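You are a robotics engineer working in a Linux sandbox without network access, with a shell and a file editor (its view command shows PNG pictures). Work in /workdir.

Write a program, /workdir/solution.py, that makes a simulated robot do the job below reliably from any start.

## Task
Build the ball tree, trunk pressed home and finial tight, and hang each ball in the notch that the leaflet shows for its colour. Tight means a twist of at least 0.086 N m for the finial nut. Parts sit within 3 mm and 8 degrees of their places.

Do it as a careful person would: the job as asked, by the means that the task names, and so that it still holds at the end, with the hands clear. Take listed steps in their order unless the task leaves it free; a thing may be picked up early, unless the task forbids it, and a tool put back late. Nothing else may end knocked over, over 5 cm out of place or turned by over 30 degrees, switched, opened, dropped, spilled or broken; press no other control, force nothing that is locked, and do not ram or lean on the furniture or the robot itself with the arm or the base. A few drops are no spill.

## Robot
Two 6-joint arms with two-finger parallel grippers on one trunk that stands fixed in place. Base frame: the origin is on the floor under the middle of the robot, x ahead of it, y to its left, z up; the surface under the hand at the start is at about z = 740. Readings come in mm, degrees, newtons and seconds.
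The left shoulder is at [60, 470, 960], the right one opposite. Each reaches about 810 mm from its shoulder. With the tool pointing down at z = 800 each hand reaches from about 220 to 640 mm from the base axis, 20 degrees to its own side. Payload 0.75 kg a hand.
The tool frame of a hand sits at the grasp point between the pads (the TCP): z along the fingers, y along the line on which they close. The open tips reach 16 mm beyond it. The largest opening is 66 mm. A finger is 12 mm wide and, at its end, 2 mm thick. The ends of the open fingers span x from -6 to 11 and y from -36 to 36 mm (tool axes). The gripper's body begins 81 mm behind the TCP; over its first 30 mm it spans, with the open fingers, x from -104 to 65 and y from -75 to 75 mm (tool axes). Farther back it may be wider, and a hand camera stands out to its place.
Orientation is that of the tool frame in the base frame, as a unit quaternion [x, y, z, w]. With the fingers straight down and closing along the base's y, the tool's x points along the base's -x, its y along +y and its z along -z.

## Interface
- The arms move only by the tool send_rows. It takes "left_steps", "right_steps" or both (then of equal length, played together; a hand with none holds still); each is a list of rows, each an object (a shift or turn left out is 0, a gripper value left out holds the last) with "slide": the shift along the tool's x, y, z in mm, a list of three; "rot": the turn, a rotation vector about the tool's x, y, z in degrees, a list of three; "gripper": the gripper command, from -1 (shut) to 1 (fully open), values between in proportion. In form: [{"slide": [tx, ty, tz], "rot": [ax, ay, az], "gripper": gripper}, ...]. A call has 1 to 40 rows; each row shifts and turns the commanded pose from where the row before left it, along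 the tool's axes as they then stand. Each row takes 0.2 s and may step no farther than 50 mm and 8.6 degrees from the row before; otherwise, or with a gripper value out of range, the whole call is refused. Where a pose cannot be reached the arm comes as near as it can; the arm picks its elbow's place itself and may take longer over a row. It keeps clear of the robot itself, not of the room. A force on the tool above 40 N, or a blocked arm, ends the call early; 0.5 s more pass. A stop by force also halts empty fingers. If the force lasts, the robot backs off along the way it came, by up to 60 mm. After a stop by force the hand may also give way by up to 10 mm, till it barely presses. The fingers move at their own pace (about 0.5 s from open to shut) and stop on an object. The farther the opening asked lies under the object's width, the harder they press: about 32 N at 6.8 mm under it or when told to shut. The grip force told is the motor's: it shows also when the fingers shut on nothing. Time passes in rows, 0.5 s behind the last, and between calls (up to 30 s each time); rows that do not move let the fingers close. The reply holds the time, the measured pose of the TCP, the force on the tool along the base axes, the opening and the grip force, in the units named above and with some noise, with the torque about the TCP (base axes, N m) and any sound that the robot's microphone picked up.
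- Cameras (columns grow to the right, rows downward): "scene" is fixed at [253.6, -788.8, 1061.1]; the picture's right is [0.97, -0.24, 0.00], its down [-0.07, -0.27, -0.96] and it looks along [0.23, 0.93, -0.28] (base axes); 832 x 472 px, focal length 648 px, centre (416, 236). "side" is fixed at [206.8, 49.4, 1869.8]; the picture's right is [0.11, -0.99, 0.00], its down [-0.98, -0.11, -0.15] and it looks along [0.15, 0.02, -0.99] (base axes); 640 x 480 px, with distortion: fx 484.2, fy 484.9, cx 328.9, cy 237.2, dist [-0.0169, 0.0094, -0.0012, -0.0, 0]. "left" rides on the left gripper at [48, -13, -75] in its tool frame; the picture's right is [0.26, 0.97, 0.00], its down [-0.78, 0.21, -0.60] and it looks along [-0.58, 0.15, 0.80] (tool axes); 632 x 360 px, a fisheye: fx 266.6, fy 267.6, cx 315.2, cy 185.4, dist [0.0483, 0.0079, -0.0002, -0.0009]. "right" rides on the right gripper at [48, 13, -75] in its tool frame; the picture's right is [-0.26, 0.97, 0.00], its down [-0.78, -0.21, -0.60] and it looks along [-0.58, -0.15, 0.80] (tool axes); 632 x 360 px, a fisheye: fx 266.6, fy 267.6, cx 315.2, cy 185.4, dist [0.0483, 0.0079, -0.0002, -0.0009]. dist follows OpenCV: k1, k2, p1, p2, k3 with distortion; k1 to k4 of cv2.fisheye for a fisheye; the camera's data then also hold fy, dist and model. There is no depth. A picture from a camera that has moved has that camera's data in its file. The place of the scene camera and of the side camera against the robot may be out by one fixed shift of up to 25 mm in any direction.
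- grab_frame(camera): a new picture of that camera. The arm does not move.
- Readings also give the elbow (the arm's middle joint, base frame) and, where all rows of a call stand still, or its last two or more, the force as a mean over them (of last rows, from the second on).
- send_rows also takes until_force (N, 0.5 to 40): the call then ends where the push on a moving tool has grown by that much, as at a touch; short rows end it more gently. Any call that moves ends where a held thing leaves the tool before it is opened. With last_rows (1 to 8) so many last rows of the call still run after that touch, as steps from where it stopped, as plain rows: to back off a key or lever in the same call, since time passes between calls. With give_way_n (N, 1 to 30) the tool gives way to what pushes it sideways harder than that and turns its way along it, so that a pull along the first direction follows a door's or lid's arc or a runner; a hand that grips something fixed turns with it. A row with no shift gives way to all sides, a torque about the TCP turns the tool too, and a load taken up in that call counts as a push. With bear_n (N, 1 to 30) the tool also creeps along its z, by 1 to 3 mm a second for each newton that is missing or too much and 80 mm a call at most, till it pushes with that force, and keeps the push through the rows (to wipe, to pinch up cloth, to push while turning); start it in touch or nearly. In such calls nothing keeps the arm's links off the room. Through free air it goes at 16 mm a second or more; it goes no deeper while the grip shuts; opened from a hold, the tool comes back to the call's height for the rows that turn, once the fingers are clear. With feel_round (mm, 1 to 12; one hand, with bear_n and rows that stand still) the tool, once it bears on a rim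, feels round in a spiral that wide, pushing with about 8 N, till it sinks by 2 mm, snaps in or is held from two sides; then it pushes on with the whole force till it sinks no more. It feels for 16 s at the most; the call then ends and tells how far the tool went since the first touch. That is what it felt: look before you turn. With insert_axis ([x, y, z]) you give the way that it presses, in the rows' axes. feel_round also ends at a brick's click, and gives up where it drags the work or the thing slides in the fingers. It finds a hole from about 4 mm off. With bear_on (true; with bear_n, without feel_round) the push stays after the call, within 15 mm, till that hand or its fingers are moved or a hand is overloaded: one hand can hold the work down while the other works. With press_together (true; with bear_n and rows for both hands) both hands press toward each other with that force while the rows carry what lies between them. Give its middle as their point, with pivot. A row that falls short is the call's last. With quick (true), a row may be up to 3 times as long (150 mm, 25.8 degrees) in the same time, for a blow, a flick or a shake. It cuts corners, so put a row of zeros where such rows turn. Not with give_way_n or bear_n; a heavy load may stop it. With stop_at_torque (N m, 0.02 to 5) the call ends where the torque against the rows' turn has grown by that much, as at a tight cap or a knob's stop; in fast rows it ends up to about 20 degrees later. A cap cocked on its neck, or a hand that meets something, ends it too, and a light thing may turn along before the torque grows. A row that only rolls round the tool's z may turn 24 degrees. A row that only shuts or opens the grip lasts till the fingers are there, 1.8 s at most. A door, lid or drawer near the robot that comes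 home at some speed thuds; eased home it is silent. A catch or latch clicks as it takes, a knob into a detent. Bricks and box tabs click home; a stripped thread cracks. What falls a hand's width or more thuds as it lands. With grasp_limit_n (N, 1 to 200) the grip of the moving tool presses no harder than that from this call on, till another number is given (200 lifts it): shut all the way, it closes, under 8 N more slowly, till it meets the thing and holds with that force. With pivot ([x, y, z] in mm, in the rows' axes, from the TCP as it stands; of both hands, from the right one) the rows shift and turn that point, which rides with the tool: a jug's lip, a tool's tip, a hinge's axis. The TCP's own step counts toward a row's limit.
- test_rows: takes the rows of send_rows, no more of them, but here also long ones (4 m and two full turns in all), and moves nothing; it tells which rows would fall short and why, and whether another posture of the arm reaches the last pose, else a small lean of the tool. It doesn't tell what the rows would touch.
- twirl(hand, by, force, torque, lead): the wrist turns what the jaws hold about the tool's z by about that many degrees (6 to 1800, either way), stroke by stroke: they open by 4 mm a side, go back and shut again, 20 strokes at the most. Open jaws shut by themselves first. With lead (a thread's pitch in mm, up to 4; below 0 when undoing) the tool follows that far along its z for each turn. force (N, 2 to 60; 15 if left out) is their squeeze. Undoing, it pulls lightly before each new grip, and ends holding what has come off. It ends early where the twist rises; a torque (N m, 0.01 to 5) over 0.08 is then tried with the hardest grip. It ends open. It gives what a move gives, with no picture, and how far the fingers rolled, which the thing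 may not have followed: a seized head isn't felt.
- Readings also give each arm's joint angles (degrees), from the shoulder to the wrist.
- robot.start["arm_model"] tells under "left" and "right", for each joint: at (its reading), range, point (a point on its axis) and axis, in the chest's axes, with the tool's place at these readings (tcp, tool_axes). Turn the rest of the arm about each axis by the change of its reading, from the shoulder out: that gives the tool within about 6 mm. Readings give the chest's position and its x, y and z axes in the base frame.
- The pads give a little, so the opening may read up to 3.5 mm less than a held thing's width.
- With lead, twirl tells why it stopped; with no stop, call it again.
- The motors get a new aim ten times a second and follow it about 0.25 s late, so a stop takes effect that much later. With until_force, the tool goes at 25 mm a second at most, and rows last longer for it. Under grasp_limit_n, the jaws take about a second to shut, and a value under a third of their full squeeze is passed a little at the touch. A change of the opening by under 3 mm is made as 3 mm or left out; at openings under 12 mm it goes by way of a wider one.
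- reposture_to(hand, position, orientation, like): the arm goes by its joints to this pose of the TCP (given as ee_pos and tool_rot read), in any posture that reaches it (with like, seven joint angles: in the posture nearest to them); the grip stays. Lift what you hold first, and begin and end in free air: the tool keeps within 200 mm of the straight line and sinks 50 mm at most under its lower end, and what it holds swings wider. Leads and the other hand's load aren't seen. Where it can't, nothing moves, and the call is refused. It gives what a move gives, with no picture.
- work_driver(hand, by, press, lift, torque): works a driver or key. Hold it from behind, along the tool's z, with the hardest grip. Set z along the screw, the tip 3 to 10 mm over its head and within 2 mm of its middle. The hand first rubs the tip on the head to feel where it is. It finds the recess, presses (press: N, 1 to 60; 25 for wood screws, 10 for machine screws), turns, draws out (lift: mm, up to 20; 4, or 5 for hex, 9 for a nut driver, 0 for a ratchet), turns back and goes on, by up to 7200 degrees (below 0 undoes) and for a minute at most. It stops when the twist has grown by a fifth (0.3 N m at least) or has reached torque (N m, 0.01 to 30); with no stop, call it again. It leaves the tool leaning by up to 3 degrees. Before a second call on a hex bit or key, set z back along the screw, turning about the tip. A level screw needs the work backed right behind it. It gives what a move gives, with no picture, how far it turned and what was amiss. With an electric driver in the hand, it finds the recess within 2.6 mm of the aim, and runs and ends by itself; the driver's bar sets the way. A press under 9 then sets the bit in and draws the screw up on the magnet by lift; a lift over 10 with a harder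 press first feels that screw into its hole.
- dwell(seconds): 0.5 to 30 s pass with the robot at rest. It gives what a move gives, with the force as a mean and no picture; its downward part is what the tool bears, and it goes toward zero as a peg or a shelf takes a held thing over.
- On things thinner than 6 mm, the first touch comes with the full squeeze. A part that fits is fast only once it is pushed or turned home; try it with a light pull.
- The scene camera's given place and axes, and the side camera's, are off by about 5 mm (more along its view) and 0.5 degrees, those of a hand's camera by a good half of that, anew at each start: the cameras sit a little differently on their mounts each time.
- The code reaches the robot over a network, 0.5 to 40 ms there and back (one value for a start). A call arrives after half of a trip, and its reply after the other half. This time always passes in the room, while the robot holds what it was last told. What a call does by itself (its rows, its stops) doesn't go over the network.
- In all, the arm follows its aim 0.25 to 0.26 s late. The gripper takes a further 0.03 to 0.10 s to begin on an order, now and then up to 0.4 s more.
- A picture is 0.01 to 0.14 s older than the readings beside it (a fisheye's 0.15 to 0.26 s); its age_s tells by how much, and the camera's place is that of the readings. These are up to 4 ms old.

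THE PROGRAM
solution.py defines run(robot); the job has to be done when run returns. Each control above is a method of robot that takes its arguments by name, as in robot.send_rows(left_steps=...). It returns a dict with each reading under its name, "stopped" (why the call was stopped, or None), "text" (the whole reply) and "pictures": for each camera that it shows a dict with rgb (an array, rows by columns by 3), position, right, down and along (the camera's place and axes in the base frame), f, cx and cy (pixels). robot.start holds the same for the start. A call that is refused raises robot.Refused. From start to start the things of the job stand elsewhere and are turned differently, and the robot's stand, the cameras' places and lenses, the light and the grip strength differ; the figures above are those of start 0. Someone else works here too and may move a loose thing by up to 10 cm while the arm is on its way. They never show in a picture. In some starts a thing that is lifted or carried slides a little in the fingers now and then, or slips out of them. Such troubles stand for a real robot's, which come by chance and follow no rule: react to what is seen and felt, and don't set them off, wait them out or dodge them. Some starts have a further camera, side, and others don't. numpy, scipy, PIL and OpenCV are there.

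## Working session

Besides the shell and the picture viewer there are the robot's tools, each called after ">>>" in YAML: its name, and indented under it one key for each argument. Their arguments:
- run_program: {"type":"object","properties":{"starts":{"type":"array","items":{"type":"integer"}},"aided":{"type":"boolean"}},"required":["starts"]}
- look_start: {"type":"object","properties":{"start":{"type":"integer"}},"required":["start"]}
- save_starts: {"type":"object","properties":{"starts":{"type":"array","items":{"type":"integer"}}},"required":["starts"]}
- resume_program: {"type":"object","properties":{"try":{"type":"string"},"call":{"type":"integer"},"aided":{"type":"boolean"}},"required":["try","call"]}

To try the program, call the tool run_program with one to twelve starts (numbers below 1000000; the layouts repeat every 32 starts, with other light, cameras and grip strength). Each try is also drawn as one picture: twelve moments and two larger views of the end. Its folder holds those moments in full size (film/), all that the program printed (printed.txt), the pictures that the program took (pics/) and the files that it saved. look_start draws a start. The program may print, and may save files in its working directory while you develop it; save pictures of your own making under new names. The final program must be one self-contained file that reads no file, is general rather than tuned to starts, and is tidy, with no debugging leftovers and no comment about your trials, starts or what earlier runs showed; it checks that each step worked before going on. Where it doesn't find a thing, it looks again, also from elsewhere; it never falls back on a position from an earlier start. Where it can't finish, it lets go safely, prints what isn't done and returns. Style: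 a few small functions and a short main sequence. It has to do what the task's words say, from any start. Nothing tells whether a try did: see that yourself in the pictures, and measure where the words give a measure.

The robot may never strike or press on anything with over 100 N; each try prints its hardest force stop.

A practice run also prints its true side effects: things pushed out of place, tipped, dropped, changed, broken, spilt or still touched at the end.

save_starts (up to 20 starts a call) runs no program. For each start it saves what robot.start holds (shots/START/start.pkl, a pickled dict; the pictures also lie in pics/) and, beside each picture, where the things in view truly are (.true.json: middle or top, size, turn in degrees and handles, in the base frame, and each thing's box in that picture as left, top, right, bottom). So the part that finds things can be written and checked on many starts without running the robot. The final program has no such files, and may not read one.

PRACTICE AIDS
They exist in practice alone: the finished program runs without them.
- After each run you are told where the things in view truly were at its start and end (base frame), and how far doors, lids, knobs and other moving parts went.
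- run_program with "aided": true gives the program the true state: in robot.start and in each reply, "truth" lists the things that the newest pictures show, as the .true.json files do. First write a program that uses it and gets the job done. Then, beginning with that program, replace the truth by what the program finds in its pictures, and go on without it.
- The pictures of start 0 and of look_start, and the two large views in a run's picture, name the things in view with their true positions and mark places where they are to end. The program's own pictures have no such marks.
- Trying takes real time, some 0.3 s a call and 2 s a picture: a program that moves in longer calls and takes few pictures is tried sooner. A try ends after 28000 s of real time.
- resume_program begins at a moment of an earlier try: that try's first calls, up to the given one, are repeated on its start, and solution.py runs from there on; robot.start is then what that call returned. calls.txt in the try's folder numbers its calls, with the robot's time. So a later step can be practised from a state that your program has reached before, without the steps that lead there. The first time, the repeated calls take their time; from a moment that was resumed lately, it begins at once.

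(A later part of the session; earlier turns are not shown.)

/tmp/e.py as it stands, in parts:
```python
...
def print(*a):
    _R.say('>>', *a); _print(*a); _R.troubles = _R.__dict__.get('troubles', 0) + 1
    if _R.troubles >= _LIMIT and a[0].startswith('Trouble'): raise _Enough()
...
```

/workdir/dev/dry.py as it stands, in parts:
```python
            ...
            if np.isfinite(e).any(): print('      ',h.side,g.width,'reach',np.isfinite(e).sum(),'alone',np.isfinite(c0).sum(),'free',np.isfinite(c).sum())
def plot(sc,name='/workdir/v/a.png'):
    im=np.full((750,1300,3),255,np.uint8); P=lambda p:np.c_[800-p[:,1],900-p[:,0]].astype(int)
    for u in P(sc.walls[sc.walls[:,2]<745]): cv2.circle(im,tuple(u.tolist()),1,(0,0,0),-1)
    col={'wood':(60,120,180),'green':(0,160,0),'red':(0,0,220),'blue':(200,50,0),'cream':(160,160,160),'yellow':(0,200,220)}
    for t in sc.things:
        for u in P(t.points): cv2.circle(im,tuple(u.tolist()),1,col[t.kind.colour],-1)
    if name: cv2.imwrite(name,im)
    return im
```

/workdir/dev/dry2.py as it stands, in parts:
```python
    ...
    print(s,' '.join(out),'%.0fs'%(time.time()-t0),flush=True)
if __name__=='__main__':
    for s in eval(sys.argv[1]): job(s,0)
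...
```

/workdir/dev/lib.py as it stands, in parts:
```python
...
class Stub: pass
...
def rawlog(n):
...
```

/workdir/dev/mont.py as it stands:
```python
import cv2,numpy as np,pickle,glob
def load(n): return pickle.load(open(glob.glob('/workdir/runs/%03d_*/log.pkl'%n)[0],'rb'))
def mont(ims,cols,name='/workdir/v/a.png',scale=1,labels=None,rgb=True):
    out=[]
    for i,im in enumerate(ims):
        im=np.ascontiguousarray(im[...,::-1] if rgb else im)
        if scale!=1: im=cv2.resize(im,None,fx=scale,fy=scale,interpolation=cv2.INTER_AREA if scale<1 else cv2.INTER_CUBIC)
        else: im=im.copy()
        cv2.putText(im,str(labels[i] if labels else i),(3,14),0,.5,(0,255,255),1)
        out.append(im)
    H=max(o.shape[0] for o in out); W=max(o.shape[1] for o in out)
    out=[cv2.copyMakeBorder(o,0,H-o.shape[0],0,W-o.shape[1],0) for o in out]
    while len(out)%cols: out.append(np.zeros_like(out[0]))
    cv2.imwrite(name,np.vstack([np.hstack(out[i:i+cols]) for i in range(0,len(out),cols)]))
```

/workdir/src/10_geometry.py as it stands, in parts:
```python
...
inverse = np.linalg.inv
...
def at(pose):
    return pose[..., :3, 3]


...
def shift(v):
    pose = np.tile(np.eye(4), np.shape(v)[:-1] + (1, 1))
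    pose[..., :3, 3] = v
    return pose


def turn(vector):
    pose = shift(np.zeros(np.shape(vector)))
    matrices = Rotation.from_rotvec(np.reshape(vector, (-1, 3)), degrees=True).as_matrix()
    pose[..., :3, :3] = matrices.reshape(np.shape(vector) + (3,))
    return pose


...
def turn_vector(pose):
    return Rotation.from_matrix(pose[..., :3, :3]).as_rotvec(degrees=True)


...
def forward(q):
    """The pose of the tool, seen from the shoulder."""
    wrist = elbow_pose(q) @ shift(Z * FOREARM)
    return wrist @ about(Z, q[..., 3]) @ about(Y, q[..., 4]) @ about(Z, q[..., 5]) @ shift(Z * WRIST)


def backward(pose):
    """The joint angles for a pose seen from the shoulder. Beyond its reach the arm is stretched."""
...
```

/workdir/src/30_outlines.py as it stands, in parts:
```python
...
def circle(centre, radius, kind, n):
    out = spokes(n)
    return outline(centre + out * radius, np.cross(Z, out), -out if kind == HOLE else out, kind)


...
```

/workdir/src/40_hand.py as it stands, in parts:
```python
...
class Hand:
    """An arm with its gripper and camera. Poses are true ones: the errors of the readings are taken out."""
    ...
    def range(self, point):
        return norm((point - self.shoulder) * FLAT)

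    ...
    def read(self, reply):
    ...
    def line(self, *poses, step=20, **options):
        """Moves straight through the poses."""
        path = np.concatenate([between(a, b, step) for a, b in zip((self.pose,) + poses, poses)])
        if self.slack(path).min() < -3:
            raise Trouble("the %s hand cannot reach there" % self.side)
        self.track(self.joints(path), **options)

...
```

```bash
cd /workdir && for s in 9 18; do echo == $s; grep -v "   load\|   sight" runs/027_start$s/out.txt | cut -c1-140 | sed -n '2,200p' | awk '/CAUGHT/{c++} c<4 || /BRING|>>|PICK|PUT|STOP|MOVE/' | head -75; done
```

```text
== 9
[84 194s]   examined base true-3+2-2 y25 t0
[84 194s] BRING trunk cpu40
[90 205s]   examined trunk true-4+1-2 y-119 t0
[90 205s]  PICK trunk left SHANK_GRIPS cost10 lean1>1 to base [490.7 133.8 769.7] x-155 z(178>1)
[106 229s]   picked true-4+1-4 y-119 t0
[106 229s]  PUT trunk left SHANK_GRIPS cost7 lean0>0 to base [490.7 133.8 769.7] x25 z(178>1)
[112 239s]    carry [ 0.  0. 55.] [ 0.3 -1.1  1.3] [-8.4  6.8 -1.9]
[119 246s]    carry [ 0.  0. 55.] [-0.8  1.2 -1.2] [-5.9  5.1 -3. ]
[134 262s]    carry [ 0.  0. 24.] [ 0.7 -0.1  1.1] [ 4.4 -3.8 -0.9]
[135 263s]    carry [ 0.  0. 12.] [ 0.8 -0.6  0.5] [ 5.9 -3.4  1.1]
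[138 265s]    carry [0. 0. 3.] [ 0.  -0.5 -0.7] [ 7.2 -5.9  3.6]
[148 284s]    entry 0.60 [ 0.1 -0.   0. ]
[148 284s]   examined trunk true-2+1-2 y-156 t0
[148 284s] PRESS_HOME  cpu44
[163 316s] SOUND snap
[166 319s] MOVE_TREE  cpu44
[166 319s]  PUT base left PRESS_GRIPS cost117 lean2>2 to table [450. 175. 768.] x-135 z(0>0)
[172 330s]    carry [ 0.  0. 20.] [ 0.8 -0.9 -0.4] [ 7.6 -5.9 -3.2]
[189 347s]    carry [0. 0. 0.] [-0.2 -0.2  1.9] [ 1.4 -2.  -1.9]
[191 351s] BRING arm cpu45
[197 364s]    locate arm 0.94 [293.8 173.  746.8] x83 z(-16>0)
[197 364s]   examined arm true-3-0+0 y-97 t0
[197 364s]  PICK arm left HUB_GRIPS cost9 lean0>0 to base [450. 175. 871.] x-135 z(0>0)
[214 390s]   picked true-2-0+1 y-97 t1
[214 390s]  PUT arm left HUB_GRIPS cost8 lean2>1 to base [450. 175. 871.] x45 z(0>0)
[234 414s]    carry [ 0.  0. 82.] [ 1.8 -0.6 19.5] [-0.9  2.  20.3]
[237 416s]    carry [  0.   0. 106.] [ 0.4 -0.2 -0. ] [-6.8  3.7 -2.2]
[237 416s]    CAUGHT [0. 0. 0.]
[242 422s]    carry [ 2.7  0.  82. ] [ 0.4 -0.3  5.4] [-0.3 -0.2  6.7]
[245 425s]    carry [  2.7   0.  106. ] [-0.1  0.2 -1. ] [ 0.8  0.8 -3.6]
[245 425s]    CAUGHT [2.7 0.  0. ]
[248 429s]    carry [ 1.4  2.3 82. ] [-0.8 -0.9  5.6] [ 2.  -1.5 11.9]
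[251 431s]    carry [  1.4   2.3 106. ] [0.7 1.8 0. ] [-1.6 -0.6 -3.1]
[251 431s]    CAUGHT [1.4 2.3 0. ]
[256 437s]    carry [-1.3  2.3 82. ] [ 1.5 -0.2 19.4] [-2.8  2.6 20.6]
[259 440s]    carry [ -1.3   2.3 106. ] [-0.5  2.2 -0.3] [-5.6  4.5 -2.5]
[334 518s] >> Trouble: the arm does not go in.
[334 518s]  PUT arm left HUB_GRIPS cost11 lean22>22 to base [450.9 177.9 871.7] x43 z(79>1)
[416 606s] BRING bead cpu58
[422 618s]  PICK bead left BEAD_GRIPS cost7 lean1>1 to base [449.2 174.5 895.5] x42 z(-175>1)
[436 636s]  PUT bead left BEAD_GRIPS cost8 lean1>1 to base [449.2 174.5 895.5] x-48 z(-175>1)
[565 777s] >> Trouble: the bead does not go in.
[565 777s]  PUT bead left BEAD_GRIPS cost40 lean53>53 to base [448.2 174.  894.9] x-48 z(-162>1)
[599 814s] STOP stopped in row 3 (left hand): the held thing left the tool; the commanded pose is now the measured one [1.6, -1.4, -1.5] [0.
[601 819s] >> Trouble: the left hand stopped: stopped in row 3 (left hand): the held thing left the tool; the commanded pose is now the meas
== 18
[84 196s]   examined base true+2-1-1 y140 t0
[84 196s] BRING trunk cpu37
[90 208s]   examined trunk true+1-3+0 y-92 t0
[90 208s]  PICK trunk left SHANK_GRIPS cost10 lean0>0 to base [534.8 296.2 769.2] x-41 z(79>0)
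[99 221s]   picked true-1-2-1 y-92 t1
[99 221s]  PUT trunk left SHANK_GRIPS cost4 lean0>0 to base [534.8 296.2 769.2] x49 z(79>0)
[105 231s]    carry [ 0.  0. 55.] [-0.9 -0.9 -0.1] [-5.6  2.3 -1.9]
[112 237s]    carry [ 0.  0. 55.] [0.8 0.8 0. ] [ 7.7 -2.9 -0.4]
[117 243s]    carry [ 0.  0. 24.] [-0.5 -0.3 -1.2] [-7.1  2.7 -1.6]
[126 251s]    carry [ 0.  0. 12.] [0.6 0.4 2.2] [-0.3 -0.6  1.6]
[129 253s]    carry [0. 0. 3.] [1.1 0.6 1.4] [ 0.4 -0.2  1.8]
[139 266s]    entry 0.61 [0.1 0.1 0.1]
[139 266s]   examined trunk true+3-1-2 y-130 t0
[139 266s] PRESS_HOME  cpu40
[154 294s] SOUND snap
[157 297s] MOVE_TREE  cpu40
[157 297s]  PUT base left PRESS_GRIPS cost136 lean0>1 to table [510. 265. 768.] x5 z(0>0)
[163 306s]    carry [ 0.  0. 20.] [ 1.  -0.2  0.6] [-1.7  0.9 -5.7]
[176 318s]    carry [0. 0. 0.] [ 1.5 -0.9  1.7] [ 2.7 -0.3  0.1]
[178 321s] BRING arm cpu42
[184 330s]    locate arm 0.93 [402.8 452.2 747.1] x174 z(126>0)
[184 330s]   examined arm true+2-2-0 y-5 t0
[184 330s]  PICK arm left HUB_GRIPS cost8 lean0>0 to base [510. 265. 871.] x5 z(0>0)
[197 350s]   picked true+0-2+1 y-5 t0
[197 350s]  PUT arm left HUB_GRIPS cost8 lean0>1 to base [510. 265. 871.] x-175 z(0>0)
[213 372s]    carry [  0.   0. 106.] [-0.8  0.4 -2.3] [ 8.2 -2.5  1.7]
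[221 379s]    carry [ 0.  0. 82.] [ 1.4 -0.4  4.4] [ 4.1 -1.8  9.1]
[224 382s]    carry [  0.   0. 106.] [ 1.5 -1.2  2.8] [-3.5  2.3 -2.6]
[224 382s]    CAUGHT [0. 0. 0.]
[230 390s]    carry [ 2.7  0.  82. ] [-0.9 -1.  14.1] [ 1.6 -1.2  1.7]
[233 392s]    carry [  2.7   0.  106. ] [-2.4  0.4  0.5] [-7.5  3.7 -2.9]
[233 392s]    CAUGHT [2.7 0.  0. ]
[239 398s]    carry [ 1.4  2.3 82. ] [ 0.4 -0.3  5. ] [1.7 0.2 9.5]
[242 402s]    carry [ 1.4  2.3 21. ] [ 0.5 -1.5  5. ] [-1.6 -0.5  3.1]
[245 408s]    carry [  1.4   2.3 106. ] [-1.4 -0.6  1.5] [ 1.5  0.5 -2.7]
[245 408s]    CAUGHT [1.4 2.3 0. ]
[249 412s]    carry [-1.3  2.3 82. ] [ 0.7 -0.6  4.1] [1.2 0.3 5.7]
[252 416s]    carry [-1.3  2.3 21. ] [ 0.  -0.9  4. ] [ 1.1 -0.6  2.7]
[262 432s]    entry 0.61 [-0.   0.1 -0.1]
[262 432s]   examined arm true+3-1-1 y4 t0
[262 432s] BRING bead cpu50
[268 444s]    locate bead 0.99 [308.4 341.1 756.9] x-40 z(-138>1)
[268 444s]   examined bead true+3-3-1 y140 t0
[268 444s]  PICK bead left BEAD_GRIPS cost9 lean1>0 to base [511.1 263.7 894.9] x-176 z(90>0)
[285 467s]   picked true+3-2-2 y141 t0
[285 467s]  PUT bead left BEAD_GRIPS cost8 lean1>1 to base [511.1 263.7 894.9] x4 z(90>0)
[315 504s]    carry [ 0.  0. 68.] [ 0.5 -0.2  5.4] [ 3.1 -2.   1.6]
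[318 506s]    carry [ 0.  0. 92.] [ 1.  -0.3 -0.6] [-6.6  3.7 -2.4]
[335 528s] BRING arm cpu53
[341 540s]  PICK arm left HUB_GRIPS cost8 lean1>0 to base [511.  263.8 918. ] x94 z(84>0)
[356 560s]  PUT arm left HUB_GRIPS cost7 lean1>1 to base [511.  263.8 918. ] x-86 z(84>0)
[391 604s] MOVE_TREE  cpu56
[397 614s]  PICK base left SHANK_TOP_GRIPS cost35 lean0>0 to table [525. 460. 768.] x-125 z(0>0)
[412 634s]  PUT base left SHANK_TOP_GRIPS cost34 lean2>0 to table [525. 460. 768.] x55 z(0>0)
[437 667s] BRING bead cpu60
[443 678s]  PICK bead left BEAD_GRIPS cost6 lean0>0 to base [525. 460. 940.] x-125 z(0>0)
[459 705s]  PUT bead left BEAD_GRIPS cost6 lean1>0 to base [525. 460. 940.] x55 z(0>0)
[493 746s] BRING finial cpu62
[499 763s]  PICK finial left NUT_GRIPS cost33 lean15>15 to table [360.  730.  753.8] x-46 z(133>98)
[516 788s]  PUT finial left NUT_GRIPS cost21 lean14>14 to table [360.  460.  754.6] x102 z(-79>98)
[516 788s] >> Trouble: the left hand finds no free way.
[516 788s]  PUT finial left NUT_GRIPS cost21 lean14>14 to table [360.  460.  754.6] x102 z(-79>98)
[516 788s] >> Trouble: the left hand finds no free way.
[516 788s]  PUT finial left NUT_GRIPS cost21 lean14>14 to table [360.  460.  754.6] x102 z(-79>98)
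[516 788s] >> Trouble: the left hand finds no free way.
```

```bash
cd /workdir && sed -n '/PUT arm/,/CAUGHT/p' runs/027_start9/out.txt | head -14 | cut -c1-150; echo;  sed -n '/PUT bead/,/CAUGHT/p' runs/027_start9/out.txt | head -14 | cut -c1-150; for s in 0 27; do echo == $s;  sed -n '/PUT arm/,$p' runs/027_start$s/out.txt | head -52 | cut -c1-130; done
```

```text
[214 390s]  PUT arm left HUB_GRIPS cost8 lean2>1 to base [450. 175. 871.] x45 z(0>0)
[221 400s]    load 0.76 max0.76/16 [-0.1 -0.5  0.6] 0.2deg w25.1 true-1+1-0 y-135 t1
[221 400s]    sight base 0.41/0.5 1.00/0.3 [0.2 0.4 0.9] 1.3deg 
[228 407s]    load 0.71 max0.71/16 [0.2 0.2 0. ] 0.1deg w25.1 true-1+1+0 y-136 t1
[228 407s]    sight base 0.40/0.5 1.00/0.3 [ 0.3  0.3 -0.3] 1.2deg 
[234 414s]    carry [ 0.  0. 82.] [ 1.8 -0.6 19.5] [-0.9  2.  20.3]
[236 415s]    load 0.68 max0.70/16 [ 0.   0.3 -0.2] 0.9deg w25.1 true-2+1+1 y-137 t2
[237 416s]    carry [  0.   0. 106.] [ 0.4 -0.2 -0. ] [-6.8  3.7 -2.2]
[237 416s]    CAUGHT [0. 0. 0.]
[334 518s]  PUT arm left HUB_GRIPS cost11 lean22>22 to base [450.9 177.9 871.7] x43 z(79>1)
[342 525s]    load 0.86 max0.86/16 [-0.1  0.2 -0.2] 0.2deg w24.8 true-2+1-0 y-136 t1
[342 525s]    sight base 0.69/0.4 0.50/0.1 [-1.  -1.   2.8] 2.9deg 
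[351 535s]    carry [  0.   0. 106.] [-0.2 -0.1 -1.1] [ 4.  -3.5  1.7]
[353 537s]    load 0.83 max0.85/16 [ 0.1  0.1 -0.4] 0.1deg w24.8 true-2+1-1 y-133 t1

[436 636s]  PUT bead left BEAD_GRIPS cost8 lean1>1 to base [449.2 174.5 895.5] x-48 z(-175>1)
[443 647s]    load 0.70 max0.78/16 [ 0.2 -0.2 -0. ] 1.2deg w38.6 true-1+2-2 y134 t1
[443 647s]    sight base 0.30/0.7 1.00/0.6 [ 0.5  0.3 -0.7] 0.4deg 
[448 653s]    carry [  0.   0. 114.] [0.3 0.3 1.7] [-5.3  2.9 -3.1]
[452 657s]    load 0.79 max0.79/16 [-0.  -0.1 -0.3] 0.2deg w38.6 true-0+2-2 y133 t1
[452 657s]    sight base 0.37/0.7 1.00/0.6 [-0.4 -0.2  0.1] 1.0deg 
[461 666s]    carry [ 0.  0. 68.] [0.8 1.3 1.7] [ 2.  -0.4  2. ]
[463 667s]    load 0.75 max0.78/16 [-0.1  0.1  0.7] 0.1deg w38.6 true-1+2-2 y133 t1
[464 670s]    carry [0. 0. 7.] [1.1 0.7 5.2] [-0.4  1.3  7.3]
[466 671s]    load 0.46 max0.86/71 [-0.  -0.2 -0. ] 48.0deg w38.6 true-2+1-2 y133 t1
[467 675s]    carry [ 0.  0. 92.] [ -3.4   1.  -13.4] [ 3.7 -6.  -4.7]
[467 675s]    CAUGHT [0. 0. 0.]
[565 777s]  PUT bead left BEAD_GRIPS cost40 lean53>53 to base [448.2 174.  894.9] x-48 z(-162>1)
[571 784s]    carry [  0.   0. 114.] [-0.4  0.7 -0.6] [ 3.6 -5.1  0.6]
== 0
[234 388s]  PUT arm left HUB_GRIPS cost5 lean1>1 to base [450. 145. 871.] x180 z(0>0)
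[241 397s]    load 0.68 max0.68/16 [ 0.  -0.3  0.1] 0.1deg w25.0 true-9-4+2 y0 t1
[241 397s]    sight base 0.38/0.5 0.97/0.4 [ 2.7 -2.1 -0.3] 0.7deg 
[250 407s]    load 0.67 max0.69/16 [0.2 0.2 0.3] 0.0deg w25.0 true-8-4+2 y0 t0
[250 407s]    sight base 0.42/0.4 1.00/0.3 [0.1 0.1 0.2] 0.8deg 
[256 413s]    carry [ 0.  0. 82.] [0.3 0.3 3.6] [ 2.6 -2.2  2.3]
[258 414s]    load 0.69 max0.70/16 [-0.1  0.3 -0.3] 0.2deg w25.0 true-7-4+2 y-1 t0
[259 417s]    carry [ 0.  0. 21.] [0.2 0.7 0.3] [ 0.9 -1.6  2.8]
[261 418s]    load 0.39 max0.40/71 [-0.1 -0.2  0.5] 0.2deg w25.0 true-7-3+3 y-1 t1
[269 433s]    sight base 0.57/0.9 0.76/0.7 [0.  0.  0.9] 0.7deg 
[269 433s]    entry 0.60 [ 0.3 -0.3  0.1]
[269 433s]   examined arm true-6-3-1 y-1 t0
[269 433s] BRING bead cpu48
[275 445s]    locate bead 0.96 [447.5 470.2 755.4] x-38 z(-54>0)
[275 445s]   examined bead true-5-3+1 y140 t0
[275 445s]  PICK bead left BEAD_GRIPS cost7 lean0>0 to base [453.7 143.6 894.9] x89 z(34>0)
[278 452s]    sight bead 0.82/1.0 0.82/1.0 [-0.1  0.2 -0.4] 2.1deg 
[289 464s]    load 0.79 max0.79/16 [ 0.2  0.7 -0.2] 0.3deg w38.5 true-5-3+2 y140 t0
[289 464s]   picked true-5-3+2 y140 t0
[289 464s]  PUT bead left BEAD_GRIPS cost7 lean0>1 to base [453.7 143.6 894.9] x-91 z(34>0)
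[295 475s]    carry [  0.   0. 114.] [-0.3  0.3 -1.9] [-2.   2.6 -3.4]
[297 476s]    load 0.72 max0.73/16 [ 0.3 -0.1  0. ] 0.5deg w38.5 true-8-4-0 y90 t1
[297 476s]    sight base 0.46/0.9 0.94/0.7 [ 0.1  0.2 -0.9] 0.5deg 
[302 482s]    carry [  0.   0. 114.] [ 0.5 -0.1  1. ] [ 1.6 -0.2  0.5]
[307 486s]    load 0.74 max0.74/16 [-0.1 -0.4 -0. ] 0.2deg w38.5 true-7-4-0 y90 t2
[307 486s]    sight base 0.45/0.8 0.92/0.7 [-0.1 -0.2 -0.3] 0.1deg 
[312 493s]    carry [ 0.  0. 68.] [0.1 0.1 5.8] [ 6.7 -4.4  6.6]
[314 494s]    load 0.69 max0.75/16 [-0.2  0.  -0.1] 0.2deg w38.5 true-7-4-1 y90 t1
[315 495s]    carry [ 0.  0. 92.] [-0.8  0.7 -3.5] [-5.5  4.8 -3.9]
[315 495s]    CAUGHT [0. 0. 0.]
[317 498s]    carry [ 2.7  0.  68. ] [-0.5 -0.4 11.1] [0.2 0.8 1.6]
[319 499s]    load 0.70 max0.74/16 [ 0.4  0.2 -0. ] 0.2deg w38.5 true-7-4-1 y90 t0
[320 500s]    carry [ 2.7  0.  92. ] [-0.8  0.4 -0.3] [-7.6  5.8 -2.9]
[320 500s]    CAUGHT [2.7 0.  0. ]
[325 506s]    carry [ 1.4  2.3 68. ] [1.  0.5 7.8] [ 6.  -3.7  4.6]
[327 507s]    load 0.71 max0.71/16 [-0.2 -0.2 -0. ] 0.1deg w38.5 true-7-3-0 y90 t1
[328 508s]    carry [ 1.4  2.3 92. ] [0.5 0.7 3.3] [-7.1  4.9 -2.7]
[328 508s]    CAUGHT [1.4 2.3 0. ]
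[332 513s]    carry [-1.3  2.3 68. ] [ 0.9 -1.   4.5] [ 1.2 -1.5  2.6]
[334 514s]    load 0.71 max0.71/16 [ 0.1 -0.1 -0.3] 0.1deg w38.5 true-6-3-0 y90 t1
[335 517s]    carry [-1.3  2.3  7. ] [ 1.3 -1.6  3.5] [ 0.3 -1.2  1.6]
[337 518s]    load 0.51 max1.00/71 [-0.1  0.2  0. ] 48.0deg w38.5 true-6-4-1 y90 t1
[338 522s]    carry [-1.3  2.3 92. ] [ -0.8   4.  -15.5] [  8.7  -4.4 -10.7]
[338 522s]    CAUGHT [-1.3  2.3  0. ]
[343 528s]    carry [-2.7  0.  68. ] [ 0.8 -3.   6.4] [ 1.1 -2.6  4.7]
[345 529s]    load 0.88 max0.90/16 [-1.   0.1 -0.9] 0.0deg w38.3 true-7-3-1 y89 t12
[346 531s]    carry [-2.7  0.  92. ] [-1.5 -1.4  0.8] [ 0.  -0.2 -3.3]
[346 531s]    CAUGHT [-2.7  0.   0. ]
[348 534s]    carry [-1.4 -2.3 68. ] [ 0.9 -1.6  8.4] [-3.   2.6  9.4]
[350 535s]    load 0.82 max0.90/16 [-0.1 -0.2  0. ] 10.5deg w38.3 true-7-3-1 y89 t12
[351 536s]    carry [-1.4 -2.3 92. ] [-2.   0.3 -1.8] [ 1.1 -0.7 -2.9]
[351 536s]    CAUGHT [-1.4 -2.3  0. ]
== 27
[224 393s]  PUT arm left HUB_GRIPS cost8 lean1>0 to base [450. 190. 871.] x175 z(0>0)
[231 405s]    load 0.73 max0.73/16 [ 0.2 -0.3  0.3] 0.1deg w25.2 true+0-5+1 y175 t1
[231 405s]    sight base 0.45/0.5 1.00/0.4 [ 2.9 -1.6  0.8] 0.3deg 
[238 412s]    load 0.72 max0.72/16 [0.  0.2 0.1] 0.1deg w25.2 true+0-5+0 y175 t0
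[238 412s]    sight base 0.42/0.5 0.97/0.4 [0.2 0.3 0.3] 0.7deg 
[247 422s]    carry [ 0.  0. 82.] [ 1.  -0.3  5.3] [ 3.8 -1.1  9.7]
[249 423s]    load 0.71 max0.71/16 [-0.1  0.1 -0.1] 0.0deg w25.2 true+1-5+1 y175 t1
[250 425s]    carry [  0.   0. 106.] [ 0.5  0.3 -0.6] [ 0.5 -0.1 -2.8]
[250 425s]    CAUGHT [0. 0. 0.]
[256 432s]    carry [ 2.7  0.  82. ] [ 0.3 -1.2 17.5] [-0.1  0.6 19.1]
[258 433s]    load 0.69 max0.72/16 [ 0.3 -0.2 -0.1] 1.0deg w25.2 true+0-5+1 y174 t2
[259 434s]    carry [  2.7   0.  106. ] [-0.8 -0.9 -0.3] [-1.5 -0.8 -3.6]
[259 434s]    CAUGHT [2.7 0.  0. ]
[263 439s]    carry [ 1.4  2.3 82. ] [-0.3 -1.5  5.2] [-0.1 -0.9 10.2]
[265 440s]    load 0.71 max0.71/16 [-0.3  0.1 -0.2] 0.8deg w25.2 true+0-6+1 y175 t2
[266 442s]    carry [  1.4   2.3 106. ] [-1.   0.2 -2.7] [ 0.6  0.3 -3.7]
[266 442s]    CAUGHT [1.4 2.3 0. ]
[270 446s]    carry [-1.3  2.3 82. ] [ 0.5 -1.8  4. ] [ 2.8 -2.3  6.9]
[272 447s]    load 0.73 max0.74/16 [ 0.1 -0.1  0.1] 0.4deg w25.2 true-0-5-0 y174 t1
[273 450s]    carry [-1.3  2.3 21. ] [ 0.5 -1.8  2.7] [ 1.3 -2.6  3.1]
[275 451s]    load 0.45 max0.46/16 [ 0.7 -0.1  0.4] 0.3deg w25.2 true+1-5+1 y174 t1
[283 465s]    sight base 0.59/0.9 0.80/0.7 [-0.4  0.1  0.2] 1.7deg 
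[283 465s]    entry 0.60 [-0.2 -0.  -0.2]
[283 465s]   examined arm true+2-5-1 y176 t0
[283 465s] BRING bead cpu46
[289 479s]    locate bead 0.96 [250.9 520.9 757. ] x-7 z(-53>0)
[289 479s]   examined bead true+2-5-1 y82 t0
[289 479s]  PICK bead left BEAD_GRIPS cost14 lean8>7 to base [452.6 189.3 895.3] x176 z(101>0)
[292 485s]    sight bead 0.81/1.0 0.80/1.0 [0.3 0.1 0.8] 1.5deg 
[306 500s]    load 0.76 max0.76/16 [ 0.6  0.  -0.1] 0.3deg w38.9 true+2-5-2 y82 t1
[306 500s]   picked true+2-5-2 y82 t1
[306 500s]  PUT bead left BEAD_GRIPS cost13 lean7>8 to base [452.6 189.3 895.3] x-94 z(101>0)
[314 514s]    load 0.70 max0.73/16 [-0.1  0.2  0. ] 0.3deg w38.9 true+1-5-1 y-4 t2
[314 514s]    sight base 0.38/0.7 0.97/0.7 [ 0.4 -0.6 -0.1] 0.3deg 
[323 523s]    carry [ 0.  0. 92.] [ 0.3 -0.2  2.5] [ 3.  -2.5  1.5]
[325 524s]    load 0.69 max0.71/16 [0. 0. 0.] 0.1deg w38.9 true+1-5-2 y-4 t1
[325 524s]    sight base 0.39/0.7 0.97/0.7 [-0.   0.3  0. ] 0.1deg 
[332 532s]    carry [ 0.  0. 68.] [0.7 0.2 6.2] [ 4.6 -4.3  8.1]
[334 533s]    load 0.68 max0.78/16 [0.5 0.  0. ] 1.0deg w38.9 true+1-5-1 y-4 t1
[335 534s]    carry [ 0.  0. 92.] [-0.9  0.5 -0.8] [ 2.4 -1.3 -2.2]
[335 534s]    CAUGHT [0. 0. 0.]
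[341 540s]    carry [ 2.7  0.  68. ] [ 0.1 -0.1 19.7] [ 0.  -1.5 13.2]
[343 542s]    load 0.78 max0.78/16 [-0.3  0.1 -0.2] 0.2deg w38.9 true+1-5-2 y-3 t1
[344 543s]    carry [ 2.7  0.  92. ] [-0.2  1.2 -2.5] [-7.5  6.3 -2.8]
[344 543s]    CAUGHT [2.7 0.  0. ]
[350 549s]    carry [ 1.4  2.3 68. ] [-1.5 -0.8  3.3] [ 1.3 -2.4  2.8]
[352 550s]    load 0.75 max0.80/16 [-0.  -0.5 -0.1] 0.3deg w38.9 true+1-5-2 y-3 t1
[353 553s]    carry [1.4 2.3 7. ] [-2.3 -1.9  4.6] [-0.3  0.1  3. ]
[355 554s]    load 0.44 max0.82/71 [0.5 0.2 0. ] 60.0deg w38.9 true+2-6-2 y-4 t1
[356 558s]    carry [ 1.4  2.3 92. ] [ -4.1   5.5 -16.8] [  8.3  -3.9 -10.4]
[356 558s]    CAUGHT [1.4 2.3 0. ]
[361 566s]    carry [-1.3  2.3 92. ] [ 0.3 -0.7  0.7] [ 3.4 -1.7 -0.2]
```

```bash
cd /workdir && grep -l "feel_round" runs/*/calls.txt old/* 2>/dev/null | head; grep -h "feel_round" runs/*/calls.txt | head -5 | cut -c1-300; ls old runs | head -80; grep -h -i "feel\|felt" runs/*/printed.txt runs/*/out.txt 2>/dev/null | head -10 | cut -c1-400
```

```text
old:
dev
lib1.py
src1

runs:
003_start5
004_start0
005_start0
006_start0
007_start0
007_start1
007_start2
007_start4
008_start2
009_start1
010_start1
011_start1
012_start1
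013_start4
014_start4
015_start4
016_start4
017_start4
018_start4
019_start4
020_start4
021_start4
022_start4
023_start0
023_start13
024_start1
024_start14
024_start15
024_start17
024_start2
024_start23
024_start25
024_start28
024_start5
024_start9
025_start0
026_start18
026_start4
026_start9
027_start0
027_start18
027_start21
027_start27
027_start4
027_start9
```

```bash
cd /workdir && cat > /tmp/a.py <<'E'
import sys; sys.path.insert(0,'/workdir/dev')
from lib import *
def dump(n,a,b):
    L=[l for l in rawlog(n) if l[0]!='note']; h=Stub(); rb=Stub(); rb.start=L[0][2]; H=Hand(rb,'left'); cmd=H.reading
    for i,(name,k,r) in enumerate(L[1:],1):
        for row in k.get('left_steps',[]): cmd=cmd@shift(row['slide'])@turn(row['rot'])
        if 'left_ee_pos' not in r or name=='grab_frame': continue
        H.read(r)
        if r.get('stopped'): cmd=H.reading
        if a<=i<=b: print(i,name[:5],len(k.get('left_steps',[])),'%.1f'%r['time'],at(H.reading),'cmd-read',at(cmd)-at(H.reading),'dq',np.array2string(backward(cmd)-H.q,precision=2),H.force)
dump((27,18),217,233); print(); dump((27,0),308,322)
E
python3 /tmp/a.py
```

```text
217 send_ 2 375.3 [ 456.6 -208.4   30.9] cmd-read [-1.1 -3.8  0.9] dq [-0.59 -0.23  0.19  0.36 -0.39 -0.42] [-7.6  3.7 -1.7]
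218 send_ 2 376.2 [ 458.7 -207.8   32.1] cmd-read [-3.2 -1.5  3. ] dq [-0.28 -1.01  1.13 -0.07 -0.61 -0.14] [2.1 0.4 1.3]
219 send_ 3 377.4 [ 456.3 -208.    29.2] cmd-read [-4.7 -3.8  8.3] dq [-0.65 -1.59  1.07  0.1  -0.55 -0.53] [ 8.5 -1.8  0.9]
220 send_ 3 378.5 [ 456.5 -208.7   30.5] cmd-read [-1.9 -4.3  5.5] dq [-0.55 -0.82  0.32  0.05 -0.45 -0.44] [-5.   3.  -1.6]
221 send_ 4 379.8 [ 458.  -208.8   11.3] cmd-read [-3.4  1.4 -1.8] dq [ 0.11 -0.86  1.81 -0.29 -0.95  0.04] [ 4.1 -1.8  9.1]
222 dwell 0 380.8 [ 457.9 -208.6   11.2] cmd-read [-3.3  1.2 -1.7] dq [ 0.09 -0.82  1.72 -0.29 -0.91  0.02] [ 4.7 -1.5  8.1]
224 send_ 4 382.6 [ 458.4 -209.7   33.4] cmd-read [-2.7 -1.2  4.1] dq [-0.29 -1.2   1.23  0.12 -0.83 -0.09] [-3.5  2.3 -2.6]
225 send_ 2 383.6 [ 461.4 -209.8   30.4] cmd-read [-0.9  2.   1.6] dq [ 0.18 -0.74  0.94 -0.03 -0.54  0.31] [-6.8  2.5 -1.8]
226 send_ 4 384.9 [ 458.9 -208.2   29.4] cmd-read [-3.2  2.5  9.2] dq [ 0.12 -1.96  1.53 -0.02 -0.69  0.25] [ 3.1 -1.9 -0.7]
227 send_ 4 386.2 [ 461.  -209.4   32.3] cmd-read [-1.1  2.   1.9] dq [ 0.19 -0.91  1.16 -0.08 -0.75  0.33] [-7.6  3.9 -1.5]
228 send_ 3 387.4 [ 459.2 -208.4   29.1] cmd-read [-3.3  2.8  9.1] dq [ 0.16 -2.02  1.65 -0.02 -0.74  0.29] [ 7.9 -3.3  1.1]
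229 send_ 3 388.5 [ 459.9 -208.4   31.3] cmd-read [-1.1  1.8  5.5] dq [ 0.15 -1.18  0.93 -0.02 -0.6   0.39] [-5.9  1.3 -2.5]
230 send_ 5 390.0 [ 458.1 -209.    20.8] cmd-read [-3.2  0.8 -6.1] dq [-0.06 -0.27  1.61 -0.   -0.82  0.21] [ 1.6 -1.2  1.7]
231 dwell 0 391.0 [ 457.5 -209.    16.8] cmd-read [-2.6  0.8 -2.1] dq [-0.06 -0.47  1.19  0.06 -0.55  0.18] [ 1.2 -0.6  1.2]
233 send_ 3 392.5 [ 457.4 -208.3   31.4] cmd-read [ 0.7 -0.8  1.1] dq [-0.12 -0.05 -0.14  0.15 -0.14 -0.6 ] [-7.5  3.7 -2.9]

308 send_ 2 487.9 [ 388.  -327.6   34.3] cmd-read [-1.5  0.7 17.8] dq [ 0.41 -1.7  -0.47 -1.15  0.54  0.6 ] [ 9.8 -7.6  1.8]
309 send_ 2 488.9 [ 386.6 -326.2   34.2] cmd-read [ 0.8 -1.6 14.5] dq [ 0.36 -1.06 -0.94 -1.15  0.17  0.44] [-1.2  0.8 -0.7]
310 send_ 3 490.1 [ 389.2 -328.7   36.4] cmd-read [-0.9 -3.2  9.1] dq [ 0.15 -0.48 -0.87 -1.27  0.29  0.23] [-8.   6.7 -3.5]
311 send_ 4 491.4 [ 388.2 -327.6   34.5] cmd-read [-2.3  0.8 16.3] dq [ 0.4  -1.79 -0.02 -1.27  0.32  0.46] [ 8.  -6.1  2.1]
312 send_ 5 493.0 [ 387.6 -327.3   16. ] cmd-read [-1.  -0.4 10.6] dq [ 0.38 -1.38  0.36 -1.24 -0.31  0.37] [ 6.7 -4.4  6.6]
313 dwell 0 494.0 [ 387.8 -327.2   15.1] cmd-read [-1.2 -0.5 11.5] dq [ 0.36 -1.4   0.23 -1.24 -0.16  0.34] [ 4.  -3.9  2.5]
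315 send_ 4 495.7 [ 387.  -326.6   30.6] cmd-read [ 1.3 -2.1 13.2] dq [ 0.36 -0.22 -2.11 -1.17  1.25  0.49] [-5.5  4.8 -3.9]
316 send_ 2 496.6 [ 391.  -327.2   34.5] cmd-read [1.7 0.6 9.4] dq [ 0.67 -0.78 -0.41 -1.28 -0.03  0.85] [-8.1  6.  -2.1]
317 send_ 5 498.2 [ 389.4 -327.4   21.1] cmd-read [-0.6 -0.3  5.2] dq [ 0.38 -0.59  0.06 -1.14 -0.01  0.57] [0.2 0.8 1.6]
318 dwell 0 499.2 [ 389.4 -327.3   20.8] cmd-read [-0.6 -0.4  5.5] dq [ 0.37 -0.57 -0.02 -1.14  0.06  0.56] [-0.6  0.7  1. ]
320 send_ 3 500.7 [ 389.5 -327.2   33.8] cmd-read [ 1.  -2.   9.8] dq [ 0.37 -0.21 -1.47 -1.25  0.71  0.71] [-7.6  5.8 -2.9]
321 send_ 2 501.7 [ 388.  -326.6   32. ] cmd-read [-1.4  1.6 18.2] dq [ 0.49 -2.04  0.03 -1.14  0.19  0.56] [ 7.8 -7.4  1.8]
322 send_ 3 502.9 [ 388.9 -325.2   32.3] cmd-read [ 2.1  0.9 16.6] dq [ 0.68 -1.17 -1.14 -1.14  0.51  0.56] [-2.9  2.7 -3.5]
```

```bash
cd /workdir && cat > dev/fr.py <<'E'
import sys; sys.path.insert(0,'/workdir/dev')
from lib import *
def data(n,side='left'):
    L=[l for l in rawlog(n) if l[0]!='note']; rb=Stub(); rb.start=L[0][2]; H=Hand(rb,side); cmd=H.reading; out=[]
    for i,(name,k,r) in enumerate(L[1:],1):
        for row in k.get(side+'_steps',[]): cmd=cmd@shift(row['slide'])@turn(row['rot'])
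        if 'left_ee_pos' not in r or name=='grab_frame': continue
        q0=H.q; H.read(r)
        if r.get('stopped'): cmd=H.reading
        if side+'_steps' not in k and name!='dwell': continue
        P=forward(H.q); D=forward(H.q+np.eye(6)*.01); J=np.c_[(at(D)-at(P))/1000,np.radians(turn_vector(D@inverse(P)))]/np.radians(.01)
        tau=J@np.r_[H.force,r[side+'_torque']]
        out.append(dict(i=i,name=name,q=H.q,dq=backward(cmd)-H.q,mv=H.q-q0,tau=tau,t=r['time'],ja=np.array(r[side+'_joint angles']),F=H.force,w=H.width,cmd=cmd))
    return out
if __name__=='__main__':
    import matplotlib; matplotlib.use('Agg'); import matplotlib.pyplot as plt
E
python3 -c "import matplotlib" ; cat > /tmp/a.py <<'E'
import sys; sys.path.insert(0,'/workdir/dev')
exec(open('/workdir/dev/fr.py').read().split("if __name__")[0])
im=np.full((900,1500,3),255,np.uint8)
for row,s in enumerate((0,18,21)):
    D=data((27,s)); dq=np.array([d['dq'] for d in D]); tau=np.array([d['tau'] for d in D]); mv=np.array([d['mv'] for d in D])
    for j in range(6):
        ox,oy=j*250+125,row*300+150; sc=130/np.percentile(abs(tau[:,j]),98)
        cv2.line(im,(ox-120,oy),(ox+120,oy),(200,200,200)); cv2.line(im,(ox,oy-140),(ox,oy+140),(200,200,200))
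        for t in (-2,-1,1,2): cv2.line(im,(ox+t*50,oy-4),(ox+t*50,oy+4),(0,0,0))
        cv2.putText(im,'s%d j%d %.2f'%(s,j,130/sc),(ox-120,oy-130),0,.45,(0,0,0))
        for a,b,m in zip(dq[:,j],tau[:,j],mv[:,j]): cv2.circle(im,(int(ox+50*a),int(oy-sc*b)),1,(0,0,255) if m>.15 else (255,0,0) if m<-.15 else (0,160,0),-1)
cv2.imwrite('/workdir/v/a.png',im)
E
python3 /tmp/a.py
```

```text
Traceback (most recent call last):
  File "<string>", line 1, in <module>
    import matplotlib
ModuleNotFoundError: No module named 'matplotlib'
```

View /workdir/v/a.png

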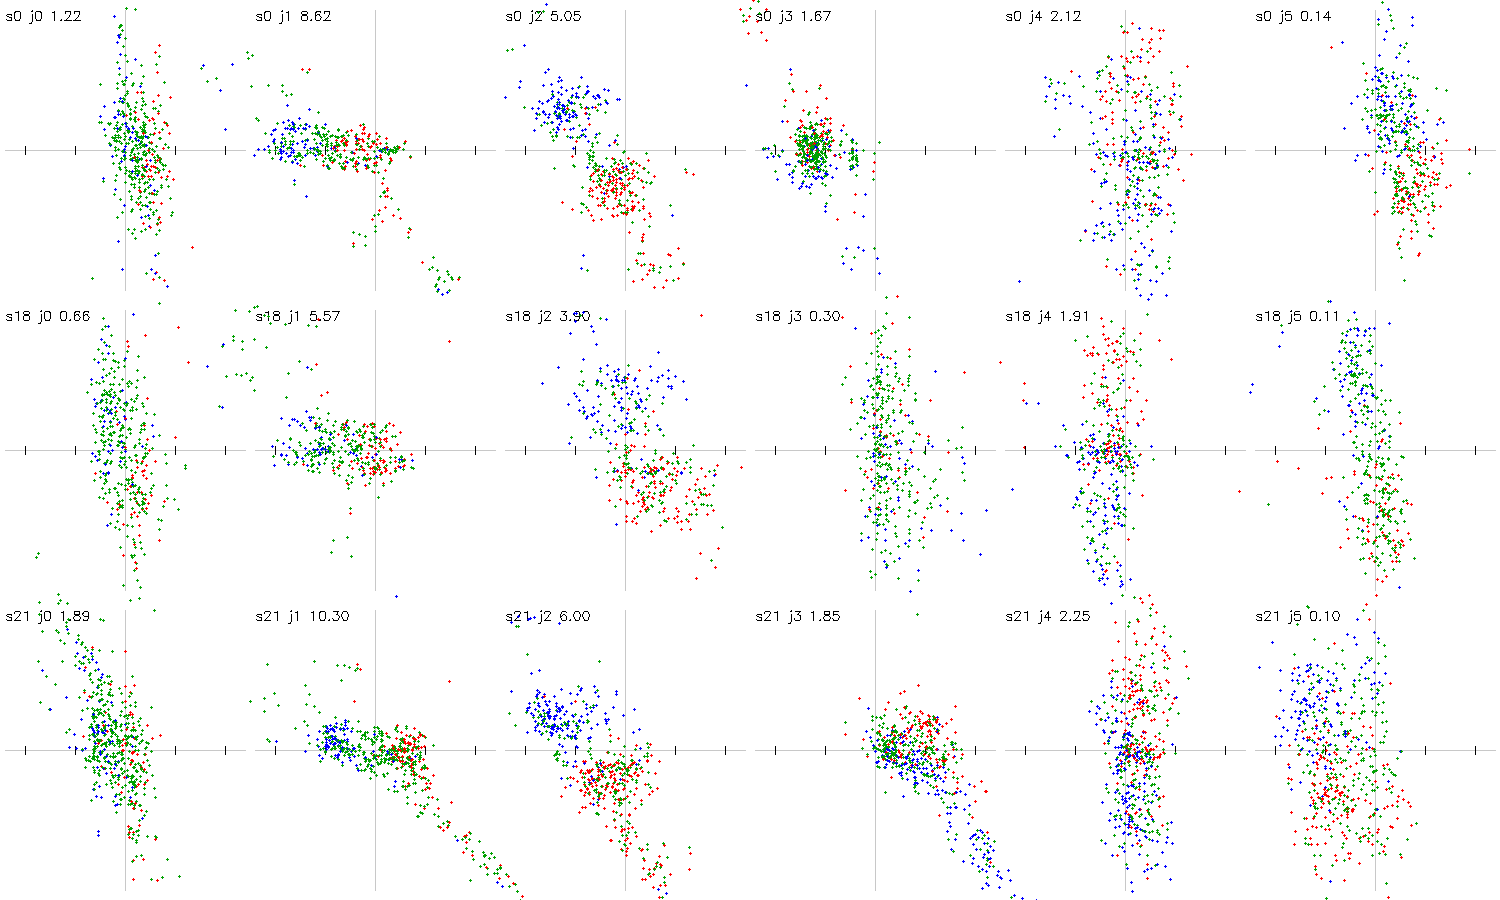

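```bash
cd /workdir && cat > /tmp/a.py <<'E'
import sys; sys.path.insert(0,'/workdir/dev')
exec(open('/workdir/dev/fr.py').read().split("if __name__")[0])
im=np.full((1080,1500,3),255,np.uint8)
for col,s in enumerate((0,18)):
    D=[d for d in data((27,s)) if d['i']<400]; dq=np.array([d['dq'] for d in D]); mv=np.array([d['mv'] for d in D]); q=np.array([d['q'] for d in D])
    for j in range(6):
        ox,oy=col*750,j*180+90
        for t in (-2,-1,0,1,2): cv2.line(im,(ox,oy+t*40),(ox+740,oy+t*40),(220,220,220) if t else (0,0,0))
        for d,a,m in zip(D,dq[:,j],mv[:,j]): cv2.circle(im,(int(ox+d['i']*1.85),int(oy-40*a)),2,(0,0,255) if m>.15 else (255,0,0) if m<-.15 else (0,190,0),-1)
cv2.imwrite('/workdir/v/a.png',im)
E
python3 /tmp/a.py; sed -n 220,222p runs/027_start18/calls.txt | cut -c1-600
```

```text
220 378.5 s send_rows
221 379.8 s send_rows
222 380.8 s dwell
```

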